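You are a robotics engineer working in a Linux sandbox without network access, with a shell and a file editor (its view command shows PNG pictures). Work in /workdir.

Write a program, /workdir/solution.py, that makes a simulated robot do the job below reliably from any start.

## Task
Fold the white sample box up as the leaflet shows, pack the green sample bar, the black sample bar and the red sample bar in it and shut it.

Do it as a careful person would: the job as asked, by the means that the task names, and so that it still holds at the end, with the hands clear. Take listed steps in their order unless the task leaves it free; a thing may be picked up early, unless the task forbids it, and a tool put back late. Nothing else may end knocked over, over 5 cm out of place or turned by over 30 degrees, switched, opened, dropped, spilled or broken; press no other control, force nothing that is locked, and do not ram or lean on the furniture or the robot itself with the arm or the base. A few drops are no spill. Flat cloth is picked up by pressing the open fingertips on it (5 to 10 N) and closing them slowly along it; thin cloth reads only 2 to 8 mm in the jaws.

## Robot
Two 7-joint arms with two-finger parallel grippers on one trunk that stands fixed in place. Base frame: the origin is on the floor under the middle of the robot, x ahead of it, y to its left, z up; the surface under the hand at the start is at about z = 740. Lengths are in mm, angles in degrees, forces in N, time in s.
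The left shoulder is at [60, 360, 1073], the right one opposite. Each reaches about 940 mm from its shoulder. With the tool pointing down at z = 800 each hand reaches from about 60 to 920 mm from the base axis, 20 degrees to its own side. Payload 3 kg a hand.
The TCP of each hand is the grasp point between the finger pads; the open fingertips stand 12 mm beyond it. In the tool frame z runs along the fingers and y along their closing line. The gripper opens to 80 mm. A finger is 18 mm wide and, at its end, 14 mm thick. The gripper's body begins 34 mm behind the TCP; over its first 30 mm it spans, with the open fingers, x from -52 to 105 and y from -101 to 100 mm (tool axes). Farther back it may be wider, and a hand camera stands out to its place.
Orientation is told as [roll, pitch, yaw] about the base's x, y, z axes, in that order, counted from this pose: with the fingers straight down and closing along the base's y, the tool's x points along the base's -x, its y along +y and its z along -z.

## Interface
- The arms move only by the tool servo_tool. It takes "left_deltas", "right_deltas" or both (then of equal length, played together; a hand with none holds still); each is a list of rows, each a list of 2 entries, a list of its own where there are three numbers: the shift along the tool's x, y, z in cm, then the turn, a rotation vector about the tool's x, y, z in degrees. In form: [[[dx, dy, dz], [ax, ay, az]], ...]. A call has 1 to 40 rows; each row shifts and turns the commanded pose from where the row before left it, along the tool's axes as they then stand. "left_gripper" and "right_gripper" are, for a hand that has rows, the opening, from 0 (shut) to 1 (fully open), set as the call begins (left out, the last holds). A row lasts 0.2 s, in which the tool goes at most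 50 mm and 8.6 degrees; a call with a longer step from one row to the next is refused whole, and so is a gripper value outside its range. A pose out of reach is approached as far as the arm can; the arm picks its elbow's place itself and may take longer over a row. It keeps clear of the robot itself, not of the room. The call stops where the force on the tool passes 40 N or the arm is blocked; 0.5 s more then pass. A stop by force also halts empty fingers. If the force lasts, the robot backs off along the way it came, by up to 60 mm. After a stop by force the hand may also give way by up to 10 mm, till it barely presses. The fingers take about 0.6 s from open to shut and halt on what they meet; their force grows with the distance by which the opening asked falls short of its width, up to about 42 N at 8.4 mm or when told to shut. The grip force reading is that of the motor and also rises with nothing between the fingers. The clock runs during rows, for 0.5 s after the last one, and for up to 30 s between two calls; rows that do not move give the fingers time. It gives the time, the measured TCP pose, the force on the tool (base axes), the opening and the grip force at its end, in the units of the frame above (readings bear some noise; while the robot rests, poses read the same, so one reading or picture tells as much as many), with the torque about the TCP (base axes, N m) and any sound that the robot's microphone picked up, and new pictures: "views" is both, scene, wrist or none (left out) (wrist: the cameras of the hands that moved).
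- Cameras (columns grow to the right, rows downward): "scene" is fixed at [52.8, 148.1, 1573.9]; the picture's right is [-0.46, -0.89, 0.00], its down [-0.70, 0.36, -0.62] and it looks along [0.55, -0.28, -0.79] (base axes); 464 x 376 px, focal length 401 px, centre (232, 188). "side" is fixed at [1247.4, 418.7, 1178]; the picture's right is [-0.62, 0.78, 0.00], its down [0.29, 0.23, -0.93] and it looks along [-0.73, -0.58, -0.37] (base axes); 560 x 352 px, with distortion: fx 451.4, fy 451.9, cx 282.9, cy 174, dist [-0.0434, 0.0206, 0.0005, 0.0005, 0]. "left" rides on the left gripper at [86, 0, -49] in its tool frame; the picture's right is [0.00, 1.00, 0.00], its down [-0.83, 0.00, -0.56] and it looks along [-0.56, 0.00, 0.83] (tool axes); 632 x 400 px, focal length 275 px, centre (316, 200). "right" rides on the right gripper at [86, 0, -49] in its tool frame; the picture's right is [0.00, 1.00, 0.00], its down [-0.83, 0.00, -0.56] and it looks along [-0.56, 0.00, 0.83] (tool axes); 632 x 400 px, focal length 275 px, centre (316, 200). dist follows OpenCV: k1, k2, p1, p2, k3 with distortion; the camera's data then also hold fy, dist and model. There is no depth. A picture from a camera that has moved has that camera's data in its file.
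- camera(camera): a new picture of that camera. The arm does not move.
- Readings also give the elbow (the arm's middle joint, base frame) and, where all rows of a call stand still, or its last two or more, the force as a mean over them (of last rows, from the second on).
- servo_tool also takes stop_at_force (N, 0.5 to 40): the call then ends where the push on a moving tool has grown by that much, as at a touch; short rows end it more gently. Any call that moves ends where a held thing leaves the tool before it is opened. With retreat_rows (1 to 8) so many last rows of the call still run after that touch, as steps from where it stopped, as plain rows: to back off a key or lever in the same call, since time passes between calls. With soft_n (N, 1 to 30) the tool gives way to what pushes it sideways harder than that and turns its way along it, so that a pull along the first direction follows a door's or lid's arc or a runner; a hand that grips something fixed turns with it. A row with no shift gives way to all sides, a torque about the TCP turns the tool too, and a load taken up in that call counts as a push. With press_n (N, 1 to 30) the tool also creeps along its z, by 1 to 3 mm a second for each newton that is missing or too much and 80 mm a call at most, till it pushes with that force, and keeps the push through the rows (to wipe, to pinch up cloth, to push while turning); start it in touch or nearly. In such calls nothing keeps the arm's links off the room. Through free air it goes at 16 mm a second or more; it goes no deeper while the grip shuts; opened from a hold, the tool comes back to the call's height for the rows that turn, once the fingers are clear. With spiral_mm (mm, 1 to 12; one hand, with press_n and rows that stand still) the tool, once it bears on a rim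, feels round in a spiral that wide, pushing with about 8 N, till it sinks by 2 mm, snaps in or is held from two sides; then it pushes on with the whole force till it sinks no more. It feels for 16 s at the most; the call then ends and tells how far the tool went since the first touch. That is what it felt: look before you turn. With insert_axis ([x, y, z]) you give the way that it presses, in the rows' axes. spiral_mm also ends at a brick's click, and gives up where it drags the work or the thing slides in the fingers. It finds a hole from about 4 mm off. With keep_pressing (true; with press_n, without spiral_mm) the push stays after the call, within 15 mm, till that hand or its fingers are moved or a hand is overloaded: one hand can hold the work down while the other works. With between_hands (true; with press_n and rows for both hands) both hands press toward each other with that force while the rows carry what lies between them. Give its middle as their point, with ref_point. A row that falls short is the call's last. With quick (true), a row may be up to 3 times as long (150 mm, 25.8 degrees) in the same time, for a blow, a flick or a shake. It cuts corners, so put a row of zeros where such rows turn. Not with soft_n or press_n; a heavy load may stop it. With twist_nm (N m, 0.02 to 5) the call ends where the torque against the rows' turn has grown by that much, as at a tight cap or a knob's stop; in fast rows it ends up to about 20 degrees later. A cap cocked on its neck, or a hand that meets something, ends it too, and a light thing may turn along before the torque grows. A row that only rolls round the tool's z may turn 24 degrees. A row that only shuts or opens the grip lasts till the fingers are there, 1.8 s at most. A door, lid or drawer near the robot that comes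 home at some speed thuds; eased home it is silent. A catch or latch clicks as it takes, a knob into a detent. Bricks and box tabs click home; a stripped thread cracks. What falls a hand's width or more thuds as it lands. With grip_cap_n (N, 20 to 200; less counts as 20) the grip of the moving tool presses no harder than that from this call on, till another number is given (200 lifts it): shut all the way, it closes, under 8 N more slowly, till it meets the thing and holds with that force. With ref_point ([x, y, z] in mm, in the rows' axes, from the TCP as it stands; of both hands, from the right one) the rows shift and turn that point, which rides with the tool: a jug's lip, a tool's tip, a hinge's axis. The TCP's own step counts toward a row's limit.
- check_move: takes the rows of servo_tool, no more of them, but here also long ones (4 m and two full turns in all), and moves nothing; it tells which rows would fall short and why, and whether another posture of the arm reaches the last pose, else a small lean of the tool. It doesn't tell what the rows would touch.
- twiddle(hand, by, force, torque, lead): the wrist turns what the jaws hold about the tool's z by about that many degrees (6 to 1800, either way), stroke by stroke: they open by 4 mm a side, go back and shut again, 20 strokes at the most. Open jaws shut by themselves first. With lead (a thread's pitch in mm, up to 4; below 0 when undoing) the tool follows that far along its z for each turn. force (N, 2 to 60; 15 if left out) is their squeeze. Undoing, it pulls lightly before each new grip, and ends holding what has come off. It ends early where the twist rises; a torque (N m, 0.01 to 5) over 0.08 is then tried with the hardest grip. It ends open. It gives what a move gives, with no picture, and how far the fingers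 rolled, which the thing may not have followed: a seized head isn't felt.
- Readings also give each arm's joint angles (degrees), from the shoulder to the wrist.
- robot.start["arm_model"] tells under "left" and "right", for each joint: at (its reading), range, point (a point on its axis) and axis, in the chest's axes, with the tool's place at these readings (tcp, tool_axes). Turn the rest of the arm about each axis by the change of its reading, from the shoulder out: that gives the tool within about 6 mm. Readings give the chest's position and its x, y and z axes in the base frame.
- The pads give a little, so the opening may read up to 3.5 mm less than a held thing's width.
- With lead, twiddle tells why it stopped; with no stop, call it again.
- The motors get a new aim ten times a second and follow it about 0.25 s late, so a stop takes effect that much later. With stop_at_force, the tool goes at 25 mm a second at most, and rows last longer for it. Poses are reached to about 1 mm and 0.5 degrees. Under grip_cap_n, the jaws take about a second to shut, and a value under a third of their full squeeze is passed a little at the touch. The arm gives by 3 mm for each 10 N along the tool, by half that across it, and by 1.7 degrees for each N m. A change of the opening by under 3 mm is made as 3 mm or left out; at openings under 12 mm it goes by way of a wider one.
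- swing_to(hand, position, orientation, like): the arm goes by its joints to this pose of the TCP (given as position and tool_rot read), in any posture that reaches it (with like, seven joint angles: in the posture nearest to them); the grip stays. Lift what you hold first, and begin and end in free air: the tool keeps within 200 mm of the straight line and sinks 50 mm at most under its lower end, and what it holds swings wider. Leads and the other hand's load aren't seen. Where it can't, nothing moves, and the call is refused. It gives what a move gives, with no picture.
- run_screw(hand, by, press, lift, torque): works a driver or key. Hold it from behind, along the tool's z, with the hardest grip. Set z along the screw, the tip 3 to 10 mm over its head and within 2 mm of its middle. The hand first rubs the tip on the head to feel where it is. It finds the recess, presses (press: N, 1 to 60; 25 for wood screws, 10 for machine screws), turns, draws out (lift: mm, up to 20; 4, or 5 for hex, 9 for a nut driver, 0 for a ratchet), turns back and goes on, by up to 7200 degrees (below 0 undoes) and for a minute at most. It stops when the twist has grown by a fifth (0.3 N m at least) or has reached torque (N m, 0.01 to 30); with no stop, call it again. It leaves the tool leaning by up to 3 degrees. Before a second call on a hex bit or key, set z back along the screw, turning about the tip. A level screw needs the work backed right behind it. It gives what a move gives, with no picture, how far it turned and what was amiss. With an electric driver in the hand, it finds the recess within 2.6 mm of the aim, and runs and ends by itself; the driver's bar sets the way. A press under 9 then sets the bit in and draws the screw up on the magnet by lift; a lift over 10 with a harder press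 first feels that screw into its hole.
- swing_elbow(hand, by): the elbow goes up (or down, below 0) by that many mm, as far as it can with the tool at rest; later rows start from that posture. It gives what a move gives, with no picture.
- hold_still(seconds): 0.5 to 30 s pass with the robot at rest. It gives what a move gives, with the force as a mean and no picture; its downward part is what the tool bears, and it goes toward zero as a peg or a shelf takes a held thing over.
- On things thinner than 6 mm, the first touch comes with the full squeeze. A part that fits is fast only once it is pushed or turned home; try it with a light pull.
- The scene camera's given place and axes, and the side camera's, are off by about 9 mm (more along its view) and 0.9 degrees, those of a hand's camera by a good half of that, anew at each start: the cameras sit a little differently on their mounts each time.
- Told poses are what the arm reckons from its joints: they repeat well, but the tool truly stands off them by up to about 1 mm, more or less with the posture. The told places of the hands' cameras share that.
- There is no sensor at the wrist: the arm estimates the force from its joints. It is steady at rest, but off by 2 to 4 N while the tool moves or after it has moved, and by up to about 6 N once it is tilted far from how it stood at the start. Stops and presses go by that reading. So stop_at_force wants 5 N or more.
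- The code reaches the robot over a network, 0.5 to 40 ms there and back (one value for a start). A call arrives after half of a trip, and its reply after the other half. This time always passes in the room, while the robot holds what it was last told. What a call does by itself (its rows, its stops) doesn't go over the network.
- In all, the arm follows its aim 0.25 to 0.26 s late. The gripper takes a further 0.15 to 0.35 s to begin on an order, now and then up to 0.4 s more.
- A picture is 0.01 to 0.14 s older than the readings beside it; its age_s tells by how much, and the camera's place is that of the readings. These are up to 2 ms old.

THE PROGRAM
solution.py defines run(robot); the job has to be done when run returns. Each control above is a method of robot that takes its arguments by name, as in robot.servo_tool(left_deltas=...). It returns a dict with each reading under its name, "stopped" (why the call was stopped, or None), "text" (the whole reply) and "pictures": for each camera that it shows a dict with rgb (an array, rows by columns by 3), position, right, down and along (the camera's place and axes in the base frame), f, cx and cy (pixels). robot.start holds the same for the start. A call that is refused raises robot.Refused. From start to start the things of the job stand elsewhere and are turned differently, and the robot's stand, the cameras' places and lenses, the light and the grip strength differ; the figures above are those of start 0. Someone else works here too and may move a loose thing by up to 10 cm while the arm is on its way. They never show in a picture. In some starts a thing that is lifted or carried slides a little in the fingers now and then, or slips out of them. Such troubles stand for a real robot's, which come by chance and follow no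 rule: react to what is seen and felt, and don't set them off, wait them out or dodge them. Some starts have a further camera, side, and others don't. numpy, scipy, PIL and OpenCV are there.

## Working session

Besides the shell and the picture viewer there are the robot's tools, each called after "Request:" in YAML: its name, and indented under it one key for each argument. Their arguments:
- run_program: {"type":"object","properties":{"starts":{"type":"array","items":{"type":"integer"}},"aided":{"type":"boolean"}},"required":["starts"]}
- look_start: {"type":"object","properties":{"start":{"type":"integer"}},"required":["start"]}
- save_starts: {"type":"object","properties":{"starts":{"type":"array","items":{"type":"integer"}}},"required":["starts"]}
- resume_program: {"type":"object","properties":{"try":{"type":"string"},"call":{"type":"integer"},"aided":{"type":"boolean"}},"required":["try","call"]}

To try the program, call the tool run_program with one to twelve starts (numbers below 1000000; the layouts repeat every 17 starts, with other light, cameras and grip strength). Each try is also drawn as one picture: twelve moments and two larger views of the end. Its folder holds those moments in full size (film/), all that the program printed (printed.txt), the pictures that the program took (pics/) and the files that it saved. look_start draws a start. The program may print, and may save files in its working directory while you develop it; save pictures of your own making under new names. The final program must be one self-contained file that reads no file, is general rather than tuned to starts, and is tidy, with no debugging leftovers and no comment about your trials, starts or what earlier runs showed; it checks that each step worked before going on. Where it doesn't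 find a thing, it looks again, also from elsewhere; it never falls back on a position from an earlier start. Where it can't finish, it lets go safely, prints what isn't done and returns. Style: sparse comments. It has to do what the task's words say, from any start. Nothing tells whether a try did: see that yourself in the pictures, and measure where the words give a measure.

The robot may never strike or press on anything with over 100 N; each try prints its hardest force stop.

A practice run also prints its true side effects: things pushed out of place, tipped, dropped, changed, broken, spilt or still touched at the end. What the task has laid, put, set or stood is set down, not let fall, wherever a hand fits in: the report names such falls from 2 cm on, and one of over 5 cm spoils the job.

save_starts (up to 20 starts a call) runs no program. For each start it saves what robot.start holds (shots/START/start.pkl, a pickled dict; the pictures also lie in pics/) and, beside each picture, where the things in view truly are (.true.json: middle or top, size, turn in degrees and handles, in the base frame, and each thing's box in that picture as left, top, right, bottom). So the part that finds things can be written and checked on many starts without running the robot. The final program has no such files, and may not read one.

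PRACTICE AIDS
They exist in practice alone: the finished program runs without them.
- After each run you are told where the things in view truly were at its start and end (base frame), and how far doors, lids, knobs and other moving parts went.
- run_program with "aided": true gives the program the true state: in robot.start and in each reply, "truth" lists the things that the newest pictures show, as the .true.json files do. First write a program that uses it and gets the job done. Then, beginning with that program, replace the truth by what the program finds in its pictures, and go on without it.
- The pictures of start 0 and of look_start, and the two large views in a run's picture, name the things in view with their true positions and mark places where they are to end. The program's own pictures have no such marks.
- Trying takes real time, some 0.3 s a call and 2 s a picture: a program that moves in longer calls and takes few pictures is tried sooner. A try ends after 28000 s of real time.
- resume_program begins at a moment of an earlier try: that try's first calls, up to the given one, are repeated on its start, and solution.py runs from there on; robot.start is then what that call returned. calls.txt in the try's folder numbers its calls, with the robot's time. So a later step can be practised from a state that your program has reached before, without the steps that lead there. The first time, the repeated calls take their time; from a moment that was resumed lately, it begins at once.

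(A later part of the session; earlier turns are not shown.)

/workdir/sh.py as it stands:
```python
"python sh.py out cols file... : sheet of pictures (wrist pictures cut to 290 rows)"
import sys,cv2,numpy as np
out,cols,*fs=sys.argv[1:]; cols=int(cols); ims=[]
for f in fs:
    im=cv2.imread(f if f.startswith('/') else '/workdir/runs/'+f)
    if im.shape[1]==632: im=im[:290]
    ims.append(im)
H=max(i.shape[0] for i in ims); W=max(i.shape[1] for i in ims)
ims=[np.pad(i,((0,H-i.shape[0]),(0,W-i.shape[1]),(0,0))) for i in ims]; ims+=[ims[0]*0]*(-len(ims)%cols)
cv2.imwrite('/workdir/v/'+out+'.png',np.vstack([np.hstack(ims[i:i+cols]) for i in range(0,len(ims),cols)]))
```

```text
truly, parts that move: white sample box left back ear turns from 90 (shut) to 0 (open) degrees: 0 at the start, -7 to 155.3 on the way, 90.7 at the end; white sample box left lid wing turns from 90 (shut) to 0 (open) degrees: 0 at the start, 0 to 93.7 on the way, 87.4 at the end; white sample box right side turns from 90 (shut) to 0 (open) degrees: 0 at the start, -0.9 to 136.2 on the way, 89.5 at the end; white sample box right front ear turns from 90 (shut) to 0 (open) degrees: -0 at the start, -3.9 to 140.8 on the way, 89.5 at the end; white sample box left side turns from 90 (shut) to 0 (open) degrees: 0 at the start, 0 to 137.8 on the way, 89.4 at the end; white sample box back wall turns from 90 (shut) to 0 (open) degrees: -0 at the start, -0.6 to 90.7 on the way, 90.4 at the end; white sample box lid turns from 90 (shut) to 0 (open) degrees: 0 at the start, -0.2 to 92 on the way, 92 at the end; white sample box right back ear turns from 90 (shut) to 0 (open) degrees: 0 at the start, -3.9 to 159.6 on the way, 93 at the end
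The box is folded, packed and shut.

start 223: the program ran to its end; ended at 960 s after 434 calls; force stops 0; side effects: none; picture: runs/117_start223/film.png
truly, at the start (base frame, mm): white sample box middle [540.0, -101.0, 741.0], turned 83.0 degrees; green sample bar middle [797.0, -16.0, 749.0], turned 24.0 degrees; white sample box inside top [539.0, -101.0, 743.0], turned 83.0 degrees; black sample bar middle [808.0, -171.0, 749.0], turned 154.0 degrees; red sample bar middle [790.0, -282.0, 749.0], turned 138.0 degrees; white sample box right side middle [554.0, 16.0, 741.0], turned to 0.0 degrees (shut 90.0, open 0.0); white sample box right back ear middle [457.0, 27.0, 741.0], turned to 0.0 degrees (shut 90.0, open 0.0); sample box leaflet middle [523.0, -491.0, 873.0], turned 172.0 degrees; white sample box left back ear middle [430.0, -207.0, 741.0], turned to 0.0 degrees (shut 90.0, open 0.0); white sample box right front ear middle [654.0, 4.0, 741.0], turned to -0.0 degrees (shut 90.0, open 0.0); white sample box left side middle [527.0, -218.0, 741.0], turned to 0.0 degrees (shut 90.0, open 0.0); white sample box left lid wing middle [335.0, -186.0, 741.0], turned to 0.0 degrees (shut 90.0, open 0.0); white sample box right lid wing middle [360.0, 29.0, 741.0], turned to 0.0 degrees (shut 90.0, open 0.0); white sample box back wall middle [443.0, -90.0, 741.0], turned to -0.0 degrees (shut 90.0, open 0.0); white sample box front wall middle [638.0, -113.0, 741.0], turned to -0.0 degrees (shut 90.0, open 0.0); white sample box left front ear middle [626.0, -230.0, 741.0], turned to -0.0 degrees (shut 90.0, open 0.0)
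truly, at the end (base frame, mm): white sample box middle [548.0, -42.0, 741.0], turned 90.0 degrees; green sample bar middle [545.0, 9.0, 752.0], turned 95.0 degrees; white sample box inside top [546.0, -42.0, 743.0], turned 90.0 degrees; black sample bar middle [543.0, -101.0, 752.0], turned -90.0 degrees; red sample bar middle [545.0, -42.0, 752.0], turned -90.0 degrees; white sample box left lid wing middle [546.0, -135.0, 765.0], turned to 87.4 degrees (shut 90.0, open 0.0); white sample box wall top middle [622.0, -42.0, 785.0], turned to 89.0 degrees (shut 90.0, open 0.0); white sample box right lid wing middle [545.0, 50.0, 765.0], turned to 87.4 degrees (shut 90.0, open 0.0); white sample box left side middle [548.0, -139.0, 763.0], turned to 89.4 degrees (shut 90.0, open 0.0); white sample box left front ear middle [622.0, -112.0, 763.0], turned to 89.5 degrees (shut 90.0, open 0.0); white sample box right side middle [548.0, 54.0, 763.0], turned to 89.4 degrees (shut 90.0, open 0.0); white sample box right front ear middle [621.0, 27.0, 763.0], turned to 89.5 degrees (shut 90.0, open 0.0); white sample box lid middle [543.0, -42.0, 782.0], turned to 92.0 degrees (shut 90.0, open 0.0); white sample box inner wall middle [618.0, -42.0, 764.0], turned to 90.1 degrees (shut 90.0, open 0.0); white sample box front wall middle [625.0, -42.0, 763.0], turned to 89.3 degrees (shut 90.0, open 0.0); white sample box left back ear middle [475.0, -115.0, 763.0], turned to 90.5 degrees (shut 90.0, open 0.0)
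truly, parts that move: white sample box right side turns from 90 (shut) to 0 (open) degrees: 0 at the start, -0.9 to 137.5 on the way, 89.4 at the end; white sample box right back ear turns from 90 (shut) to 0 (open) degrees: 0 at the start, -6.5 to 156.5 on the way, 91.2 at the end; white sample box left back ear turns from 90 (shut) to 0 (open) degrees: 0 at the start, -2.1 to 155.3 on the way, 90.5 at the end; white sample box right front ear turns from 90 (shut) to 0 (open) degrees: -0 at the start, -6.5 to 139.6 on the way, 89.5 at the end; white sample box left side turns from 90 (shut) to 0 (open) degrees: 0 at the start, 0 to 135.4 on the way, 89.4 at the end; white sample box left lid wing turns from 90 (shut) to 0 (open) degrees: 0 at the start, 0 to 91.1 on the way, 87.4 at the end; white sample box right lid wing turns from 90 (shut) to 0 (open) degrees: 0 at the start, -2.5 to 89.5 on the way, 87.4 at the end; white sample box back wall turns from 90 (shut) to 0 (open) degrees: -0 at the start, -0.2 to 90.6 on the way, 90.4 at the end
The box is folded, packed and shut.

start 224: the program ran to its end; ended at 1111 s after 492 calls; force stops 3, the hardest at 40 N; side effects: none; picture: runs/117_start224/film.png
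truly, at the start (base frame, mm): white sample box middle [585.0, -228.0, 741.0], turned 55.0 degrees; green sample bar middle [790.0, -54.0, 749.0], turned -70.0 degrees; white sample box inside top [583.0, -227.0, 743.0], turned 55.0 degrees; black sample bar middle [812.0, -158.0, 749.0], turned 30.0 degrees; red sample bar middle [776.0, -380.0, 749.0], turned 96.0 degrees; sample box leaflet middle [499.0, -542.0, 873.0], turned 178.0 degrees; white sample box left side middle [517.0, -325.0, 741.0], turned to 0.0 degrees (shut 90.0, open 0.0); white sample box left front ear middle [599.0, -382.0, 741.0], turned to -0.0 degrees (shut 90.0, open 0.0); white sample box left back ear middle [437.0, -269.0, 741.0], turned to 0.0 degrees (shut 90.0, open 0.0); white sample box front wall middle [665.0, -284.0, 741.0], turned to -0.0 degrees (shut 90.0, open 0.0); white sample box wall top middle [686.0, -299.0, 741.0], turned to -0.0 degrees (shut 90.0, open 0.0); white sample box inner wall middle [706.0, -313.0, 741.0], turned to 0.0 degrees (shut 90.0, open 0.0); white sample box right lid wing middle [487.0, -28.0, 741.0], turned to 0.0 degrees (shut 90.0, open 0.0); white sample box lid flap middle [355.0, -68.0, 741.0], turned to 0.0 degrees (shut 90.0, open 0.0); white sample box back wall middle [504.0, -172.0, 741.0], turned to -0.0 degrees (shut 90.0, open 0.0); white sample box lid middle [428.0, -119.0, 741.0], turned to 0.0 degrees (shut 90.0, open 0.0)
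truly, at the end (base frame, mm): white sample box middle [550.0, -95.0, 741.0], turned 89.0 degrees; green sample bar middle [550.0, -37.0, 752.0], turned -91.0 degrees; white sample box inside top [548.0, -95.0, 743.0], turned 89.0 degrees; black sample bar middle [547.0, -158.0, 752.0], turned 89.0 degrees; red sample bar middle [550.0, -96.0, 752.0], turned 88.0 degrees; white sample box right lid wing middle [549.0, -2.0, 765.0], turned to 87.4 degrees (shut 90.0, open 0.0); white sample box wall top middle [623.0, -97.0, 785.0], turned to 90.4 degrees (shut 90.0, open 0.0); white sample box right side middle [552.0, 2.0, 763.0], turned to 89.3 degrees (shut 90.0, open 0.0); white sample box left lid wing middle [545.0, -188.0, 765.0], turned to 87.4 degrees (shut 90.0, open 0.0); white sample box left side middle [547.0, -192.0, 763.0], turned to 89.6 degrees (shut 90.0, open 0.0); white sample box right front ear middle [625.0, -27.0, 763.0], turned to 89.5 degrees (shut 90.0, open 0.0); white sample box left front ear middle [621.0, -166.0, 763.0], turned to 89.5 degrees (shut 90.0, open 0.0); white sample box lid middle [545.0, -95.0, 782.0], turned to 92.0 degrees (shut 90.0, open 0.0); white sample box right back ear middle [478.0, -21.0, 763.0], turned to 89.8 degrees (shut 90.0, open 0.0); white sample box inner wall middle [619.0, -97.0, 763.0], turned to 88.6 degrees (shut 90.0, open 0.0); white sample box front wall middle [627.0, -97.0, 763.0], turned to 89.3 degrees (shut 90.0, open 0.0)
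truly, parts that move: white sample box left side turns from 90 (shut) to 0 (open) degrees: 0 at the start, 0 to 138.1 on the way, 89.6 at the end; white sample box left front ear turns from 90 (shut) to 0 (open) degrees: -0 at the start, -7.7 to 141.1 on the way, 89.5 at the end; white sample box left back ear turns from 90 (shut) to 0 (open) degrees: 0 at the start, -7.7 to 160.7 on the way, 94.2 at the end; white sample box front wall turns from 90 (shut) to 0 (open) degrees: -0 at the start, -0.2 to 93.9 on the way, 89.3 at the end; white sample box wall top turns from 90 (shut) to 0 (open) degrees: -0 at the start, -0.1 to 98 on the way, 90.4 at the end; white sample box inner wall turns from 90 (shut) to 0 (open) degrees: 0 at the start, 0 to 108.3 on the way, 88.6 at the end; white sample box right lid wing turns from 90 (shut) to 0 (open) degrees: 0 at the start, -0.6 to 90.8 on the way, 87.4 at the end; white sample box lid flap turns from 90 (shut) to 0 (open) degrees: 0 at the start, 0 to 155 on the way, 90.8 at the end
rolling over the front wall: stopped in row 3 (right hand): the force on the tool passed its limit at 40 N (the readings are from after the stop); the commanded pose is now the measured one
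packing the green bar: stopped in row 5 (right hand): the force on the tool passed its limit at 40 N (the readings are from after the stop); the commanded pose is now the measured one
packing the green bar: stopped in row 2 (right hand): the force on the tool passed its limit at 40 N (the readings are from after the stop); the commanded pose is now the measured one
packing the black bar: stopped in row 2 (right hand): the force on the tool changed by as much as was asked; the commanded pose now lies on the row's line, as far along as the tool got
The box is folded, packed and shut.

start 225: the program ran to its end; ended at 1066 s after 488 calls; force stops 1, the hardest at 40 N; side effects: none; picture: runs/117_start225/film.png
truly, at the start (base frame, mm): white sample box middle [609.0, -185.0, 741.0], turned 126.0 degrees; green sample bar middle [834.0, -71.0, 749.0], turned -156.0 degrees; white sample box inside top [608.0, -186.0, 743.0], turned 126.0 degrees; black sample bar middle [893.0, -207.0, 749.0], turned 179.0 degrees; red sample bar middle [830.0, -381.0, 749.0], turned 98.0 degrees; white sample box lid flap middle [382.0, -348.0, 741.0], turned to 0.0 degrees (shut 90.0, open 0.0); white sample box lid middle [454.0, -296.0, 741.0], turned to 0.0 degrees (shut 90.0, open 0.0); white sample box left lid wing middle [515.0, -386.0, 741.0], turned to 0.0 degrees (shut 90.0, open 0.0); white sample box right lid wing middle [388.0, -210.0, 741.0], turned to 0.0 degrees (shut 90.0, open 0.0); white sample box back wall middle [529.0, -242.0, 741.0], turned to -0.0 degrees (shut 90.0, open 0.0); white sample box right side middle [540.0, -89.0, 741.0], turned to 0.0 degrees (shut 90.0, open 0.0); white sample box right back ear middle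 [461.0, -146.0, 741.0], turned to 0.0 degrees (shut 90.0, open 0.0); white sample box left back ear middle [599.0, -337.0, 741.0], turned to 0.0 degrees (shut 90.0, open 0.0); white sample box right front ear middle [622.0, -30.0, 741.0], turned to -0.0 degrees (shut 90.0, open 0.0); sample box leaflet middle [623.0, -567.0, 873.0], turned -176.0 degrees; white sample box left side middle [678.0, -281.0, 741.0], turned to 0.0 degrees (shut 90.0, open 0.0)
truly, at the end (base frame, mm): white sample box middle [548.0, -93.0, 741.0], turned 90.0 degrees; green sample bar middle [547.0, -32.0, 752.0], turned -90.0 degrees; white sample box inside top [547.0, -93.0, 743.0], turned 90.0 degrees; black sample bar middle [547.0, -153.0, 752.0], turned -90.0 degrees; red sample bar middle [547.0, -93.0, 752.0], turned 90.0 degrees; white sample box wall top middle [622.0, -93.0, 785.0], turned to 89.3 degrees (shut 90.0, open 0.0); white sample box left lid wing middle [545.0, -185.0, 765.0], turned to 87.4 degrees (shut 90.0, open 0.0); white sample box right lid wing middle [546.0, 0.0, 765.0], turned to 87.4 degrees (shut 90.0, open 0.0); white sample box left side middle [548.0, -189.0, 763.0], turned to 89.4 degrees (shut 90.0, open 0.0); white sample box right side middle [549.0, 4.0, 763.0], turned to 89.5 degrees (shut 90.0, open 0.0); white sample box left front ear middle [621.0, -163.0, 763.0], turned to 89.5 degrees (shut 90.0, open 0.0); white sample box right front ear middle [622.0, -23.0, 763.0], turned to 89.5 degrees (shut 90.0, open 0.0); white sample box lid middle [544.0, -93.0, 781.0], turned to 92.0 degrees (shut 90.0, open 0.0); white sample box inner wall middle [618.0, -93.0, 763.0], turned to 89.7 degrees (shut 90.0, open 0.0); white sample box front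 wall middle [625.0, -93.0, 763.0], turned to 89.3 degrees (shut 90.0, open 0.0); white sample box left back ear middle [475.0, -165.0, 763.0], turned to 90.4 degrees (shut 90.0, open 0.0)
truly, parts that move: white sample box lid flap turns from 90 (shut) to 0 (open) degrees: 0 at the start, 0 to 156 on the way, 91.4 at the end; white sample box lid turns from 90 (shut) to 0 (open) degrees: 0 at the start, -0.1 to 92 on the way, 92 at the end; white sample box left lid wing turns from 90 (shut) to 0 (open) degrees: 0 at the start, 0 to 95.1 on the way, 87.4 at the end; white sample box right lid wing turns from 90 (shut) to 0 (open) degrees: 0 at the start, -2.3 to 89.8 on the way, 87.4 at the end; white sample box back wall turns from 90 (shut) to 0 (open) degrees: -0 at the start, -1 to 90.6 on the way, 90.4 at the end; white sample box right side turns from 90 (shut) to 0 (open) degrees: 0 at the start, -1.7 to 136 on the way, 89.5 at the end; white sample box right back ear turns from 90 (shut) to 0 (open) degrees: 0 at the start, -3.4 to 158.1 on the way, 92.6 at the end; white sample box left back ear turns from 90 (shut) to 0 (open) degrees: 0 at the start, -8.4 to 154.1 on the way, 90.4 at the end
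folding up a side: out of reach
packing the green bar: stopped in row 8 (right hand): the force on the tool passed its limit at 40 N (the readings are from after the stop); the commanded pose is now the measured one
packing the red bar: the bar has moved
The box is folded, packed and shut.

start 226: the program ran to its end; ended at 996 s after 452 calls; force stops 0; side effects: none; picture: runs/117_start226/film.png
truly, at the start (base frame, mm): white sample box middle [585.0, -51.0, 741.0], turned 110.0 degrees; green sample bar middle [780.0, 52.0, 749.0], turned -121.0 degrees; white sample box inside top [584.0, -51.0, 743.0], turned 110.0 degrees; black sample bar middle [825.0, -107.0, 749.0], turned -32.0 degrees; red sample bar middle [835.0, -339.0, 749.0], turned 161.0 degrees; sample box leaflet middle [540.0, -414.0, 873.0], turned 173.0 degrees; white sample box left back ear middle [534.0, -195.0, 741.0], turned to 0.0 degrees (shut 90.0, open 0.0); white sample box left lid wing middle [440.0, -219.0, 741.0], turned to 0.0 degrees (shut 90.0, open 0.0); white sample box left side middle [626.0, -162.0, 741.0], turned to 0.0 degrees (shut 90.0, open 0.0); white sample box right front ear middle [639.0, 94.0, 741.0], turned to -0.0 degrees (shut 90.0, open 0.0); white sample box right side middle [545.0, 60.0, 741.0], turned to 0.0 degrees (shut 90.0, open 0.0); white sample box back wall middle [493.0, -85.0, 741.0], turned to -0.0 degrees (shut 90.0, open 0.0); white sample box lid middle [406.0, -117.0, 741.0], turned to 0.0 degrees (shut 90.0, open 0.0); white sample box front wall middle [678.0, -17.0, 741.0], turned to -0.0 degrees (shut 90.0, open 0.0); white sample box wall top middle [701.0, -9.0, 741.0], turned to -0.0 degrees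 (shut 90.0, open 0.0); white sample box inner wall middle [724.0, 0.0, 741.0], turned to 0.0 degrees (shut 90.0, open 0.0)
truly, at the end (base frame, mm): white sample box middle [549.0, 5.0, 741.0], turned 90.0 degrees; green sample bar middle [545.0, 68.0, 752.0], turned -90.0 degrees; white sample box inside top [547.0, 5.0, 743.0], turned 90.0 degrees; black sample bar middle [546.0, -54.0, 752.0], turned 90.0 degrees; red sample bar middle [546.0, 6.0, 752.0], turned -89.0 degrees; white sample box wall top middle [623.0, 6.0, 785.0], turned to 89.5 degrees (shut 90.0, open 0.0); white sample box right lid wing middle [546.0, 98.0, 765.0], turned to 87.4 degrees (shut 90.0, open 0.0); white sample box left lid wing middle [547.0, -87.0, 765.0], turned to 87.4 degrees (shut 90.0, open 0.0); white sample box right side middle [548.0, 102.0, 763.0], turned to 89.5 degrees (shut 90.0, open 0.0); white sample box left side middle [549.0, -91.0, 763.0], turned to 89.4 degrees (shut 90.0, open 0.0); white sample box right front ear middle [622.0, 75.0, 763.0], turned to 89.5 degrees (shut 90.0, open 0.0); white sample box left front ear middle [623.0, -64.0, 763.0], turned to 89.5 degrees (shut 90.0, open 0.0); white sample box lid middle [544.0, 5.0, 781.0], turned to 92.1 degrees (shut 90.0, open 0.0); white sample box inner wall middle [619.0, 6.0, 763.0], turned to 89.6 degrees (shut 90.0, open 0.0); white sample box front wall middle [626.0, 6.0, 763.0], turned to 89.3 degrees (shut 90.0, open 0.0); white sample box right back ear middle [476.0, 77.0, 763.0], turned to 91.9 degrees (shut 90.0, open 0.0)
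truly, parts that move: white sample box left back ear turns from 90 (shut) to 0 (open) degrees: 0 at the start, -1.1 to 153.6 on the way, 89.8 at the end; white sample box left lid wing turns from 90 (shut) to 0 (open) degrees: 0 at the start, 0 to 88.8 on the way, 87.4 at the end; white sample box left side turns from 90 (shut) to 0 (open) degrees: 0 at the start, 0 to 134.8 on the way, 89.4 at the end; white sample box right front ear turns from 90 (shut) to 0 (open) degrees: -0 at the start, -4.8 to 139.8 on the way, 89.5 at the end; white sample box right side turns from 90 (shut) to 0 (open) degrees: 0 at the start, -0.4 to 136.7 on the way, 89.5 at the end; white sample box back wall turns from 90 (shut) to 0 (open) degrees: -0 at the start, -0.8 to 90.6 on the way, 90.4 at the end; white sample box lid turns from 90 (shut) to 0 (open) degrees: 0 at the start, -0.3 to 92.1 on the way, 92.1 at the end; white sample box front wall turns from 90 (shut) to 0 (open) degrees: -0 at the start, -0.6 to 90.7 on the way, 89.3 at the end
The box is folded, packed and shut.

start 227: the program ran to its end; ended at 1028 s after 462 calls; force stops 0; side effects: none; picture: runs/117_start227/film.png
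truly, at the start (base frame, mm): white sample box middle [590.0, -40.0, 741.0], turned 125.0 degrees; green sample bar middle [863.0, 33.0, 749.0], turned -101.0 degrees; white sample box inside top [589.0, -41.0, 743.0], turned 125.0 degrees; black sample bar middle [887.0, -113.0, 749.0], turned 163.0 degrees; red sample bar middle [850.0, -226.0, 749.0], turned -13.0 degrees; sample box leaflet middle [572.0, -399.0, 873.0], turned -174.0 degrees; white sample box left lid wing middle [494.0, -241.0, 741.0], turned to 0.0 degrees (shut 90.0, open 0.0); white sample box lid flap middle [362.0, -202.0, 741.0], turned to 0.0 degrees (shut 90.0, open 0.0); white sample box right front ear middle [603.0, 114.0, 741.0], turned to -0.0 degrees (shut 90.0, open 0.0); white sample box lid middle [434.0, -151.0, 741.0], turned to 0.0 degrees (shut 90.0, open 0.0); white sample box left back ear middle [579.0, -193.0, 741.0], turned to 0.0 degrees (shut 90.0, open 0.0); white sample box right side middle [522.0, 56.0, 741.0], turned to 0.0 degrees (shut 90.0, open 0.0); white sample box back wall middle [510.0, -97.0, 741.0], turned to -0.0 degrees (shut 90.0, open 0.0); white sample box wall top middle [690.0, 31.0, 741.0], turned to -0.0 degrees (shut 90.0, open 0.0); white sample box front wall middle [670.0, 17.0, 741.0], turned to -0.0 degrees (shut 90.0, open 0.0); white sample box inner wall middle [710.0, 46.0, 741.0], turned to 0.0 degrees (shut 90.0, open 0.0)
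truly, at the end (base frame, mm): white sample box middle [551.0, 59.0, 741.0], turned 90.0 degrees; green sample bar middle [547.0, 118.0, 752.0], turned -91.0 degrees; white sample box inside top [549.0, 59.0, 743.0], turned 90.0 degrees; black sample bar middle [546.0, -4.0, 752.0], turned -90.0 degrees; red sample bar middle [548.0, 60.0, 752.0], turned 89.0 degrees; white sample box right lid wing middle [548.0, 152.0, 765.0], turned to 87.4 degrees (shut 90.0, open 0.0); white sample box left lid wing middle [548.0, -34.0, 765.0], turned to 87.4 degrees (shut 90.0, open 0.0); white sample box wall top middle [624.0, 59.0, 785.0], turned to 89.7 degrees (shut 90.0, open 0.0); white sample box left side middle [550.0, -38.0, 763.0], turned to 89.4 degrees (shut 90.0, open 0.0); white sample box right side middle [551.0, 156.0, 763.0], turned to 89.5 degrees (shut 90.0, open 0.0); white sample box right front ear middle [624.0, 129.0, 763.0], turned to 89.5 degrees (shut 90.0, open 0.0); white sample box left front ear middle [624.0, -11.0, 763.0], turned to 89.5 degrees (shut 90.0, open 0.0); white sample box lid middle [546.0, 59.0, 781.0], turned to 92.1 degrees (shut 90.0, open 0.0); white sample box inner wall middle [620.0, 59.0, 763.0], turned to 89.3 degrees (shut 90.0, open 0.0); white sample box front wall middle [627.0, 59.0, 763.0], turned to 89.3 degrees (shut 90.0, open 0.0); white sample box right back ear middle [479.0, 132.0, 763.0], turned to 92.5 degrees (shut 90.0, open 0.0)
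truly, parts that move: white sample box left lid wing turns from 90 (shut) to 0 (open) degrees: 0 at the start, 0 to 87.7 on the way, 87.4 at the end; white sample box lid flap turns from 90 (shut) to 0 (open) degrees: 0 at the start, 0 to 156.4 on the way, 91.6 at the end; white sample box right front ear turns from 90 (shut) to 0 (open) degrees: -0 at the start, -5.6 to 142.7 on the way, 89.5 at the end; white sample box lid turns from 90 (shut) to 0 (open) degrees: 0 at the start, -0.4 to 92.1 on the way, 92.1 at the end; white sample box left back ear turns from 90 (shut) to 0 (open) degrees: 0 at the start, -4.5 to 153.7 on the way, 89.8 at the end; white sample box right side turns from 90 (shut) to 0 (open) degrees: 0 at the start, 0 to 137 on the way, 89.5 at the end; white sample box back wall turns from 90 (shut) to 0 (open) degrees: -0 at the start, -1.1 to 90.6 on the way, 90.3 at the end; white sample box wall top turns from 90 (shut) to 0 (open) degrees: -0 at the start, -0 to 97.9 on the way, 89.7 at the end
packing the green bar: no bar under the finger
The box is folded, packed and shut.

start 228: the program ran to its end; ended at 1003 s after 451 calls; force stops 0; side effects: none; picture: runs/117_start228/film.png
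truly, at the start (base frame, mm): white sample box middle [616.0, -84.0, 742.0], turned 77.0 degrees; green sample bar middle [857.0, 57.0, 749.0], turned 177.0 degrees; white sample box inside top [615.0, -84.0, 743.0], turned 77.0 degrees; black sample bar middle [883.0, -52.0, 749.0], turned 169.0 degrees; red sample bar middle [895.0, -209.0, 749.0], turned -14.0 degrees; sample box leaflet middle [622.0, -346.0, 873.0], turned -173.0 degrees; white sample box right back ear middle [547.0, 52.0, 741.0], turned to 0.0 degrees (shut 90.0, open 0.0); white sample box right side middle [642.0, 31.0, 742.0], turned to 0.0 degrees (shut 90.0, open 0.0); white sample box right lid wing middle [451.0, 64.0, 742.0], turned to 0.0 degrees (shut 90.0, open 0.0); white sample box left back ear middle [495.0, -178.0, 741.0], turned to 0.0 degrees (shut 90.0, open 0.0); white sample box left side middle [590.0, -200.0, 742.0], turned to 0.0 degrees (shut 90.0, open 0.0); white sample box left lid wing middle [403.0, -147.0, 742.0], turned to 0.0 degrees (shut 90.0, open 0.0); white sample box right front ear middle [740.0, 9.0, 742.0], turned to -0.0 degrees (shut 90.0, open 0.0); white sample box left front ear middle [688.0, -221.0, 742.0], turned to -0.0 degrees (shut 90.0, open 0.0); white sample box back wall middle [520.0, -63.0, 741.0], turned to 0.0 degrees (shut 90.0, open 0.0); white sample box lid middle [430.0, -42.0, 742.0], turned to 0.0 degrees (shut 90.0, open 0.0)
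truly, at the end (base frame, mm): white sample box middle [552.0, 57.0, 741.0], turned 89.0 degrees; green sample bar middle [551.0, 118.0, 752.0], turned 88.0 degrees; white sample box inside top [550.0, 57.0, 743.0], turned 89.0 degrees; black sample bar middle [542.0, -5.0, 752.0], turned -92.0 degrees; red sample bar middle [549.0, 55.0, 752.0], turned 88.0 degrees; white sample box right lid wing middle [550.0, 150.0, 765.0], turned to 87.4 degrees (shut 90.0, open 0.0); white sample box wall top middle [625.0, 57.0, 785.0], turned to 89.8 degrees (shut 90.0, open 0.0); white sample box left lid wing middle [548.0, -35.0, 765.0], turned to 87.4 degrees (shut 90.0, open 0.0); white sample box right side middle [553.0, 154.0, 763.0], turned to 89.3 degrees (shut 90.0, open 0.0); white sample box left side middle [551.0, -39.0, 763.0], turned to 89.5 degrees (shut 90.0, open 0.0); white sample box right front ear middle [626.0, 126.0, 763.0], turned to 89.5 degrees (shut 90.0, open 0.0); white sample box left front ear middle [625.0, -13.0, 763.0], turned to 89.5 degrees (shut 90.0, open 0.0); white sample box lid middle [547.0, 57.0, 782.0], turned to 92.0 degrees (shut 90.0, open 0.0); white sample box inner wall middle [622.0, 57.0, 763.0], turned to 89.2 degrees (shut 90.0, open 0.0); white sample box front wall middle [629.0, 57.0, 763.0], turned to 89.3 degrees (shut 90.0, open 0.0); white sample box right back ear middle [479.0, 130.0, 763.0], turned to 89.8 degrees (shut 90.0, open 0.0)
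truly, parts that move: white sample box right back ear turns from 90 (shut) to 0 (open) degrees: 0 at the start, -9.3 to 154.2 on the way, 89.8 at the end; white sample box right side turns from 90 (shut) to 0 (open) degrees: 0 at the start, -0.1 to 138.8 on the way, 89.3 at the end; white sample box right lid wing turns from 90 (shut) to 0 (open) degrees: 0 at the start, -1.3 to 90.2 on the way, 87.4 at the end; white sample box left back ear turns from 90 (shut) to 0 (open) degrees: 0 at the start, -2.8 to 160.6 on the way, 93.6 at the end; white sample box left side turns from 90 (shut) to 0 (open) degrees: 0 at the start, 0 to 135.7 on the way, 89.5 at the end; white sample box left lid wing turns from 90 (shut) to 0 (open) degrees: 0 at the start, 0 to 94.3 on the way, 87.4 at the end; white sample box right front ear turns from 90 (shut) to 0 (open) degrees: -0 at the start, -9.4 to 136.4 on the way, 89.5 at the end; white sample box left front ear turns from 90 (shut) to 0 (open) degrees: -0 at the start, -2.8 to 140.1 on the way, 89.5 at the end
The box is folded, packed and shut.

start 229: the program ran to its end; ended at 1039 s after 475 calls; force stops 1, the hardest at 40 N; side effects: none; picture: runs/117_start229/film.png
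truly, at the start (base frame, mm): white sample box middle [569.0, -18.0, 741.0], turned 99.0 degrees; green sample bar middle [831.0, 69.0, 749.0], turned 25.0 degrees; white sample box inside top [567.0, -18.0, 743.0], turned 99.0 degrees; black sample bar middle [819.0, -60.0, 749.0], turned -30.0 degrees; red sample bar middle [818.0, -175.0, 749.0], turned 96.0 degrees; sample box leaflet middle [564.0, -351.0, 873.0], turned -169.0 degrees; white sample box left side middle [586.0, -134.0, 741.0], turned to 0.0 degrees (shut 90.0, open 0.0); white sample box left back ear middle [490.0, -149.0, 741.0], turned to 0.0 degrees (shut 90.0, open 0.0); white sample box right front ear middle [651.0, 114.0, 741.0], turned to -0.0 degrees (shut 90.0, open 0.0); white sample box left front ear middle [686.0, -119.0, 741.0], turned to -0.0 degrees (shut 90.0, open 0.0); white sample box right side middle [551.0, 99.0, 741.0], turned to 0.0 degrees (shut 90.0, open 0.0); white sample box left lid wing middle [393.0, -153.0, 741.0], turned to 0.0 degrees (shut 90.0, open 0.0); white sample box back wall middle [472.0, -32.0, 741.0], turned to -0.0 degrees (shut 90.0, open 0.0); white sample box front wall middle [666.0, -3.0, 741.0], turned to -0.0 degrees (shut 90.0, open 0.0); white sample box wall top middle [691.0, 1.0, 741.0], turned to -0.0 degrees (shut 90.0, open 0.0); white sample box right back ear middle [455.0, 85.0, 741.0], turned to 0.0 degrees (shut 90.0, open 0.0)
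truly, at the end (base frame, mm): white sample box middle [549.0, 52.0, 741.0], turned 90.0 degrees; green sample bar middle [547.0, 103.0, 752.0], turned -82.0 degrees; white sample box inside top [547.0, 52.0, 743.0], turned 90.0 degrees; black sample bar middle [546.0, -7.0, 752.0], turned 90.0 degrees; red sample bar middle [547.0, 53.0, 752.0], turned 90.0 degrees; white sample box right lid wing middle [547.0, 145.0, 765.0], turned to 87.4 degrees (shut 90.0, open 0.0); white sample box wall top middle [623.0, 52.0, 785.0], turned to 89.1 degrees (shut 90.0, open 0.0); white sample box left lid wing middle [546.0, -40.0, 765.0], turned to 87.4 degrees (shut 90.0, open 0.0); white sample box right side middle [549.0, 149.0, 763.0], turned to 89.4 degrees (shut 90.0, open 0.0); white sample box left side middle [549.0, -44.0, 763.0], turned to 89.4 degrees (shut 90.0, open 0.0); white sample box right front ear middle [623.0, 122.0, 763.0], turned to 89.5 degrees (shut 90.0, open 0.0); white sample box left front ear middle [623.0, -17.0, 763.0], turned to 89.5 degrees (shut 90.0, open 0.0); white sample box lid middle [544.0, 52.0, 781.0], turned to 92.0 degrees (shut 90.0, open 0.0); white sample box inner wall middle [619.0, 52.0, 764.0], turned to 89.9 degrees (shut 90.0, open 0.0); white sample box front wall middle [626.0, 52.0, 763.0], turned to 89.3 degrees (shut 90.0, open 0.0); white sample box right back ear middle [476.0, 125.0, 763.0], turned to 90.5 degrees (shut 90.0, open 0.0)
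truly, parts that move: white sample box left side turns from 90 (shut) to 0 (open) degrees: 0 at the start, 0 to 137.1 on the way, 89.4 at the end; white sample box left back ear turns from 90 (shut) to 0 (open) degrees: 0 at the start, -5.6 to 155.1 on the way, 90 at the end; white sample box right front ear turns from 90 (shut) to 0 (open) degrees: -0 at the start, -9.3 to 140 on the way, 89.5 at the end; white sample box left front ear turns from 90 (shut) to 0 (open) degrees: -0 at the start, -5.7 to 140.4 on the way, 89.5 at the end; white sample box right side turns from 90 (shut) to 0 (open) degrees: 0 at the start, -0.5 to 138.8 on the way, 89.4 at the end; white sample box left lid wing turns from 90 (shut) to 0 (open) degrees: 0 at the start, 0 to 98 on the way, 87.4 at the end; white sample box back wall turns from 90 (shut) to 0 (open) degrees: -0 at the start, -0.3 to 90.6 on the way, 90.4 at the end; white sample box front wall turns from 90 (shut) to 0 (open) degrees: -0 at the start, -0.3 to 90.6 on the way, 89.3 at the end
folding up the flap: stopped in row 10 (right hand): the force on the tool passed its limit at 40 N (the readings are from after the stop); the commanded pose is now the measured one
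The box is folded, packed and shut.
```

```bash
cd /workdir && python sh.py ends 5 $(for s in 220 221 222 223 224 225 226 227 228 229; do ls runs/117_start$s/film/11_*.png | head -1 | sed 's#runs/##'; done); for d in 117_start220 117_start229 107_start201; do echo $d; awk '$1>=215 && $1<=300 {printf "%s:%s%s ", $1,$2,($4=="servo_tool"?"":"("substr($4,1,1)")")} END{print ""}' runs/$d/calls.txt; done
```

```text
117_start220
215:510.1 216:512.6 217:514.8 218:516.9 219:518.8 220:520.5 221:524.2 222:528.8(h) 223:531.3 224:533.0 225:534.3 226:536.5 227:536.5(c) 228:536.5(c) 229:540.3 230:544.8 231:546.7 232:548.0 233:549.5 234:550.8 235:551.7 236:553.8 237:556.2 238:558.7 239:560.0 240:561.3 241:562.6 242:564.0 243:565.1 244:566.2 245:567.3 246:575.8 247:579.1 248:584.7(h) 249:587.0 250:590.9 251:592.9(s) 252:592.9(c) 253:593.0(c) 254:599.4 255:601.5 256:603.6 257:605.7 258:607.5 259:609.1 260:611.4 261:611.4(c) 262:611.5(c) 263:615.8 264:620.2 265:622.2 266:623.7 267:625.0 268:626.1 269:627.0 270:629.1 271:631.5 272:633.8 273:634.7 274:636.0 275:637.3 276:638.6 277:643.6 278:645.9 279:649.6 280:649.6(c) 281:649.7(c) 282:656.3 283:660.8 284:662.7 285:664.0 286:665.5 287:666.8 288:667.9 289:670.0 290:672.3 291:674.7 292:676.4 293:678.2 294:679.9 295:681.6 296:684.9 297:684.9(c) 298:685.0(c) 299:686.9 300:688.2(s) 
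117_start229
215:497.0 216:499.5 217:501.7 218:503.8 219:505.7 220:507.4 221:511.2 222:515.7(h) 223:518.2 224:519.8 225:521.1 226:523.2 227:523.2(c) 228:523.3(c) 229:527.2 230:531.6 231:533.5 232:535.0 233:536.4 234:537.3 235:539.4 236:541.8 237:544.1 238:545.9 239:547.7 240:549.5 241:551.2 242:554.1 243:554.2(c) 244:554.2(c) 245:556.0 246:556.0(c) 247:556.0(c) 248:561.7 249:566.2 250:568.1 251:569.6 252:571.0 253:571.9 254:574.0 255:576.3 256:578.9 257:580.2 258:581.5 259:582.9 260:584.2 261:585.3 262:586.4 263:595.0 264:598.3 265:603.8(h) 266:606.1 267:610.1 268:612.6(s) 269:612.6(c) 270:612.7(c) 271:618.9 272:621.0 273:623.4 274:625.5 275:627.2 276:628.5 277:630.9 278:632.2(s) 279:632.2(c) 280:632.2(c) 281:636.5 282:640.9 283:642.8 284:644.3 285:645.9 286:647.0 287:647.9 288:650.0 289:652.4 290:654.7 291:656.0 292:657.4 293:658.7 294:659.8 295:660.9 296:665.9 297:668.2 298:671.9 299:673.0(s) 300:673.1(c) 
107_start201
215:485.8 216:487.8 217:489.5 218:493.2 219:497.7(h) 220:500.3 221:501.8 222:503.3 223:505.4 224:505.4(c) 225:505.4(c) 226:509.1 227:513.5 228:515.5 229:517.0 230:518.3 231:519.2 232:521.4 233:523.7 234:526.0 235:527.4 236:528.7 237:530.0 238:531.4 239:532.5 240:533.6 241:542.1 242:545.5 243:551.0(h) 244:553.3 245:557.3 246:559.6(s) 247:559.6(c) 248:559.6(c) 249:565.8 250:570.2 251:572.2 252:573.5 253:575.0 254:576.1 255:577.1 256:579.2 257:581.5 258:583.9 259:585.2 260:586.5 261:587.8 262:589.0 263:593.9 264:597.0 265:601.3 266:603.3(s) 267:603.3(c) 268:603.4(c) 269:610.0 270:614.4 271:616.3 272:617.9 273:619.4 274:620.3 275:622.4 276:625.1 277:626.8 278:628.6 279:630.3 280:632.0 281:635.4 282:636.2(s) 283:636.2(c) 284:636.2(c) 285:638.0 286:639.2(s) 287:639.2(c) 288:639.3(c) 289:644.4 290:648.8 291:650.8 292:652.1 293:653.6 294:655.0 295:655.9 296:658.0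 297:660.3 298:662.9 299:664.2 300:665.7 
```

View /workdir/v/ends.png

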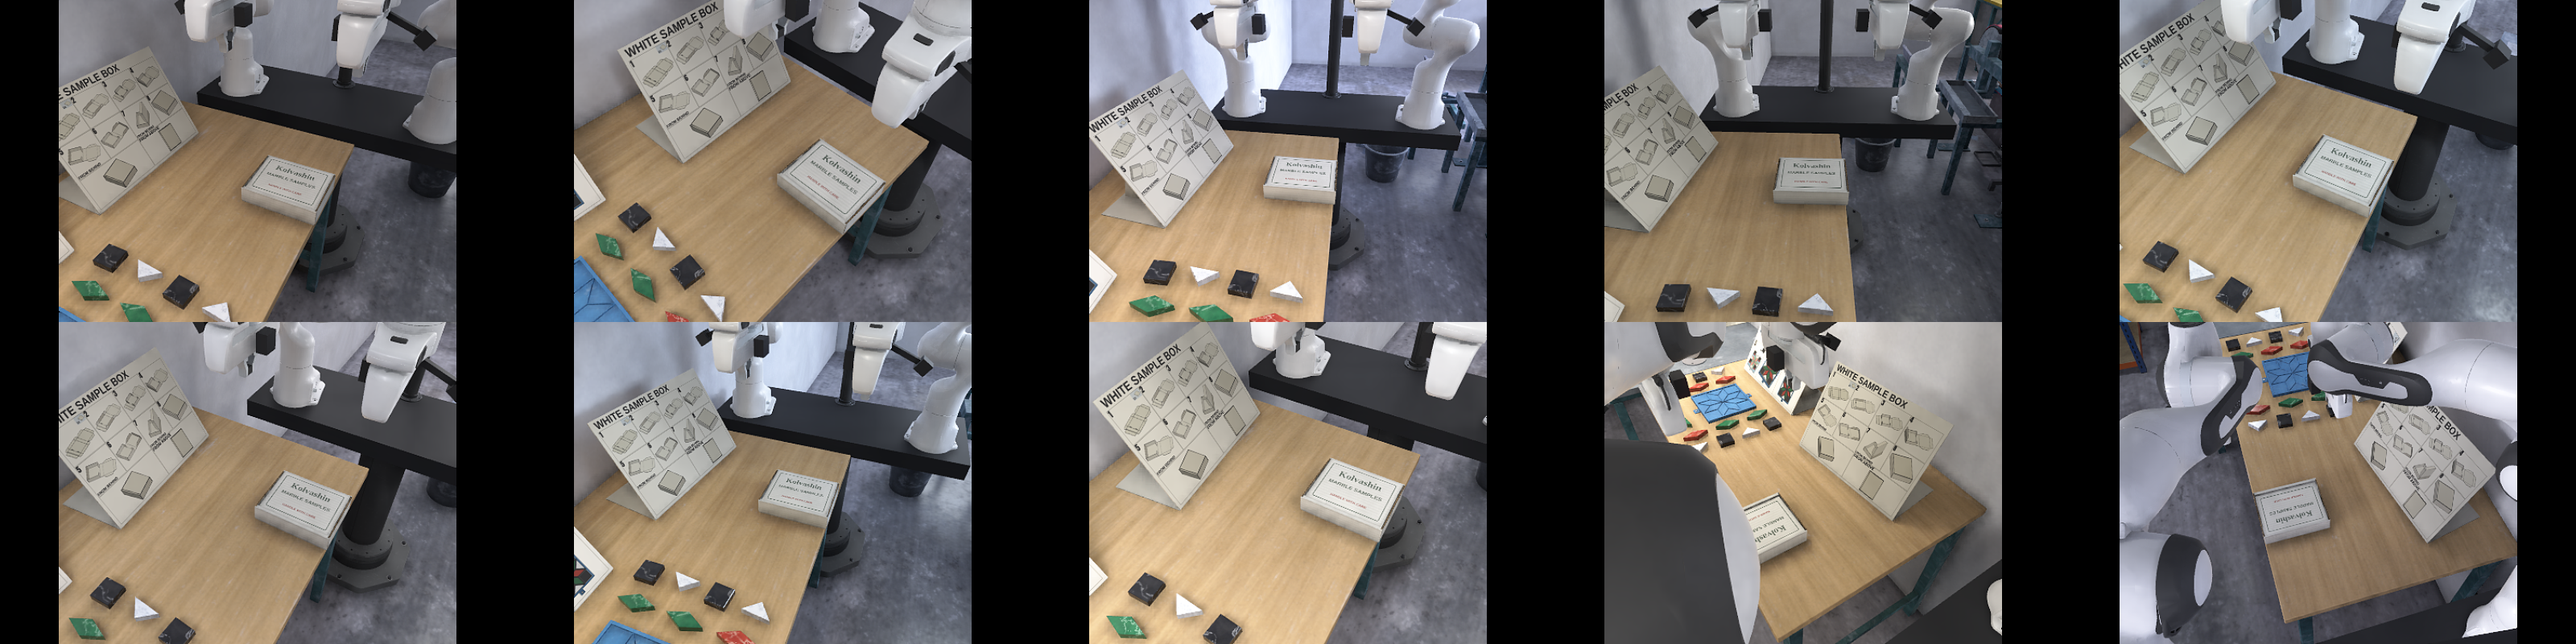

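```bash
cd /workdir && cmp solution.py runs/117_start229/solution.py && echo same && grep -c "truth\|pickle\|open(" solution.py
```

```text
same
0
```

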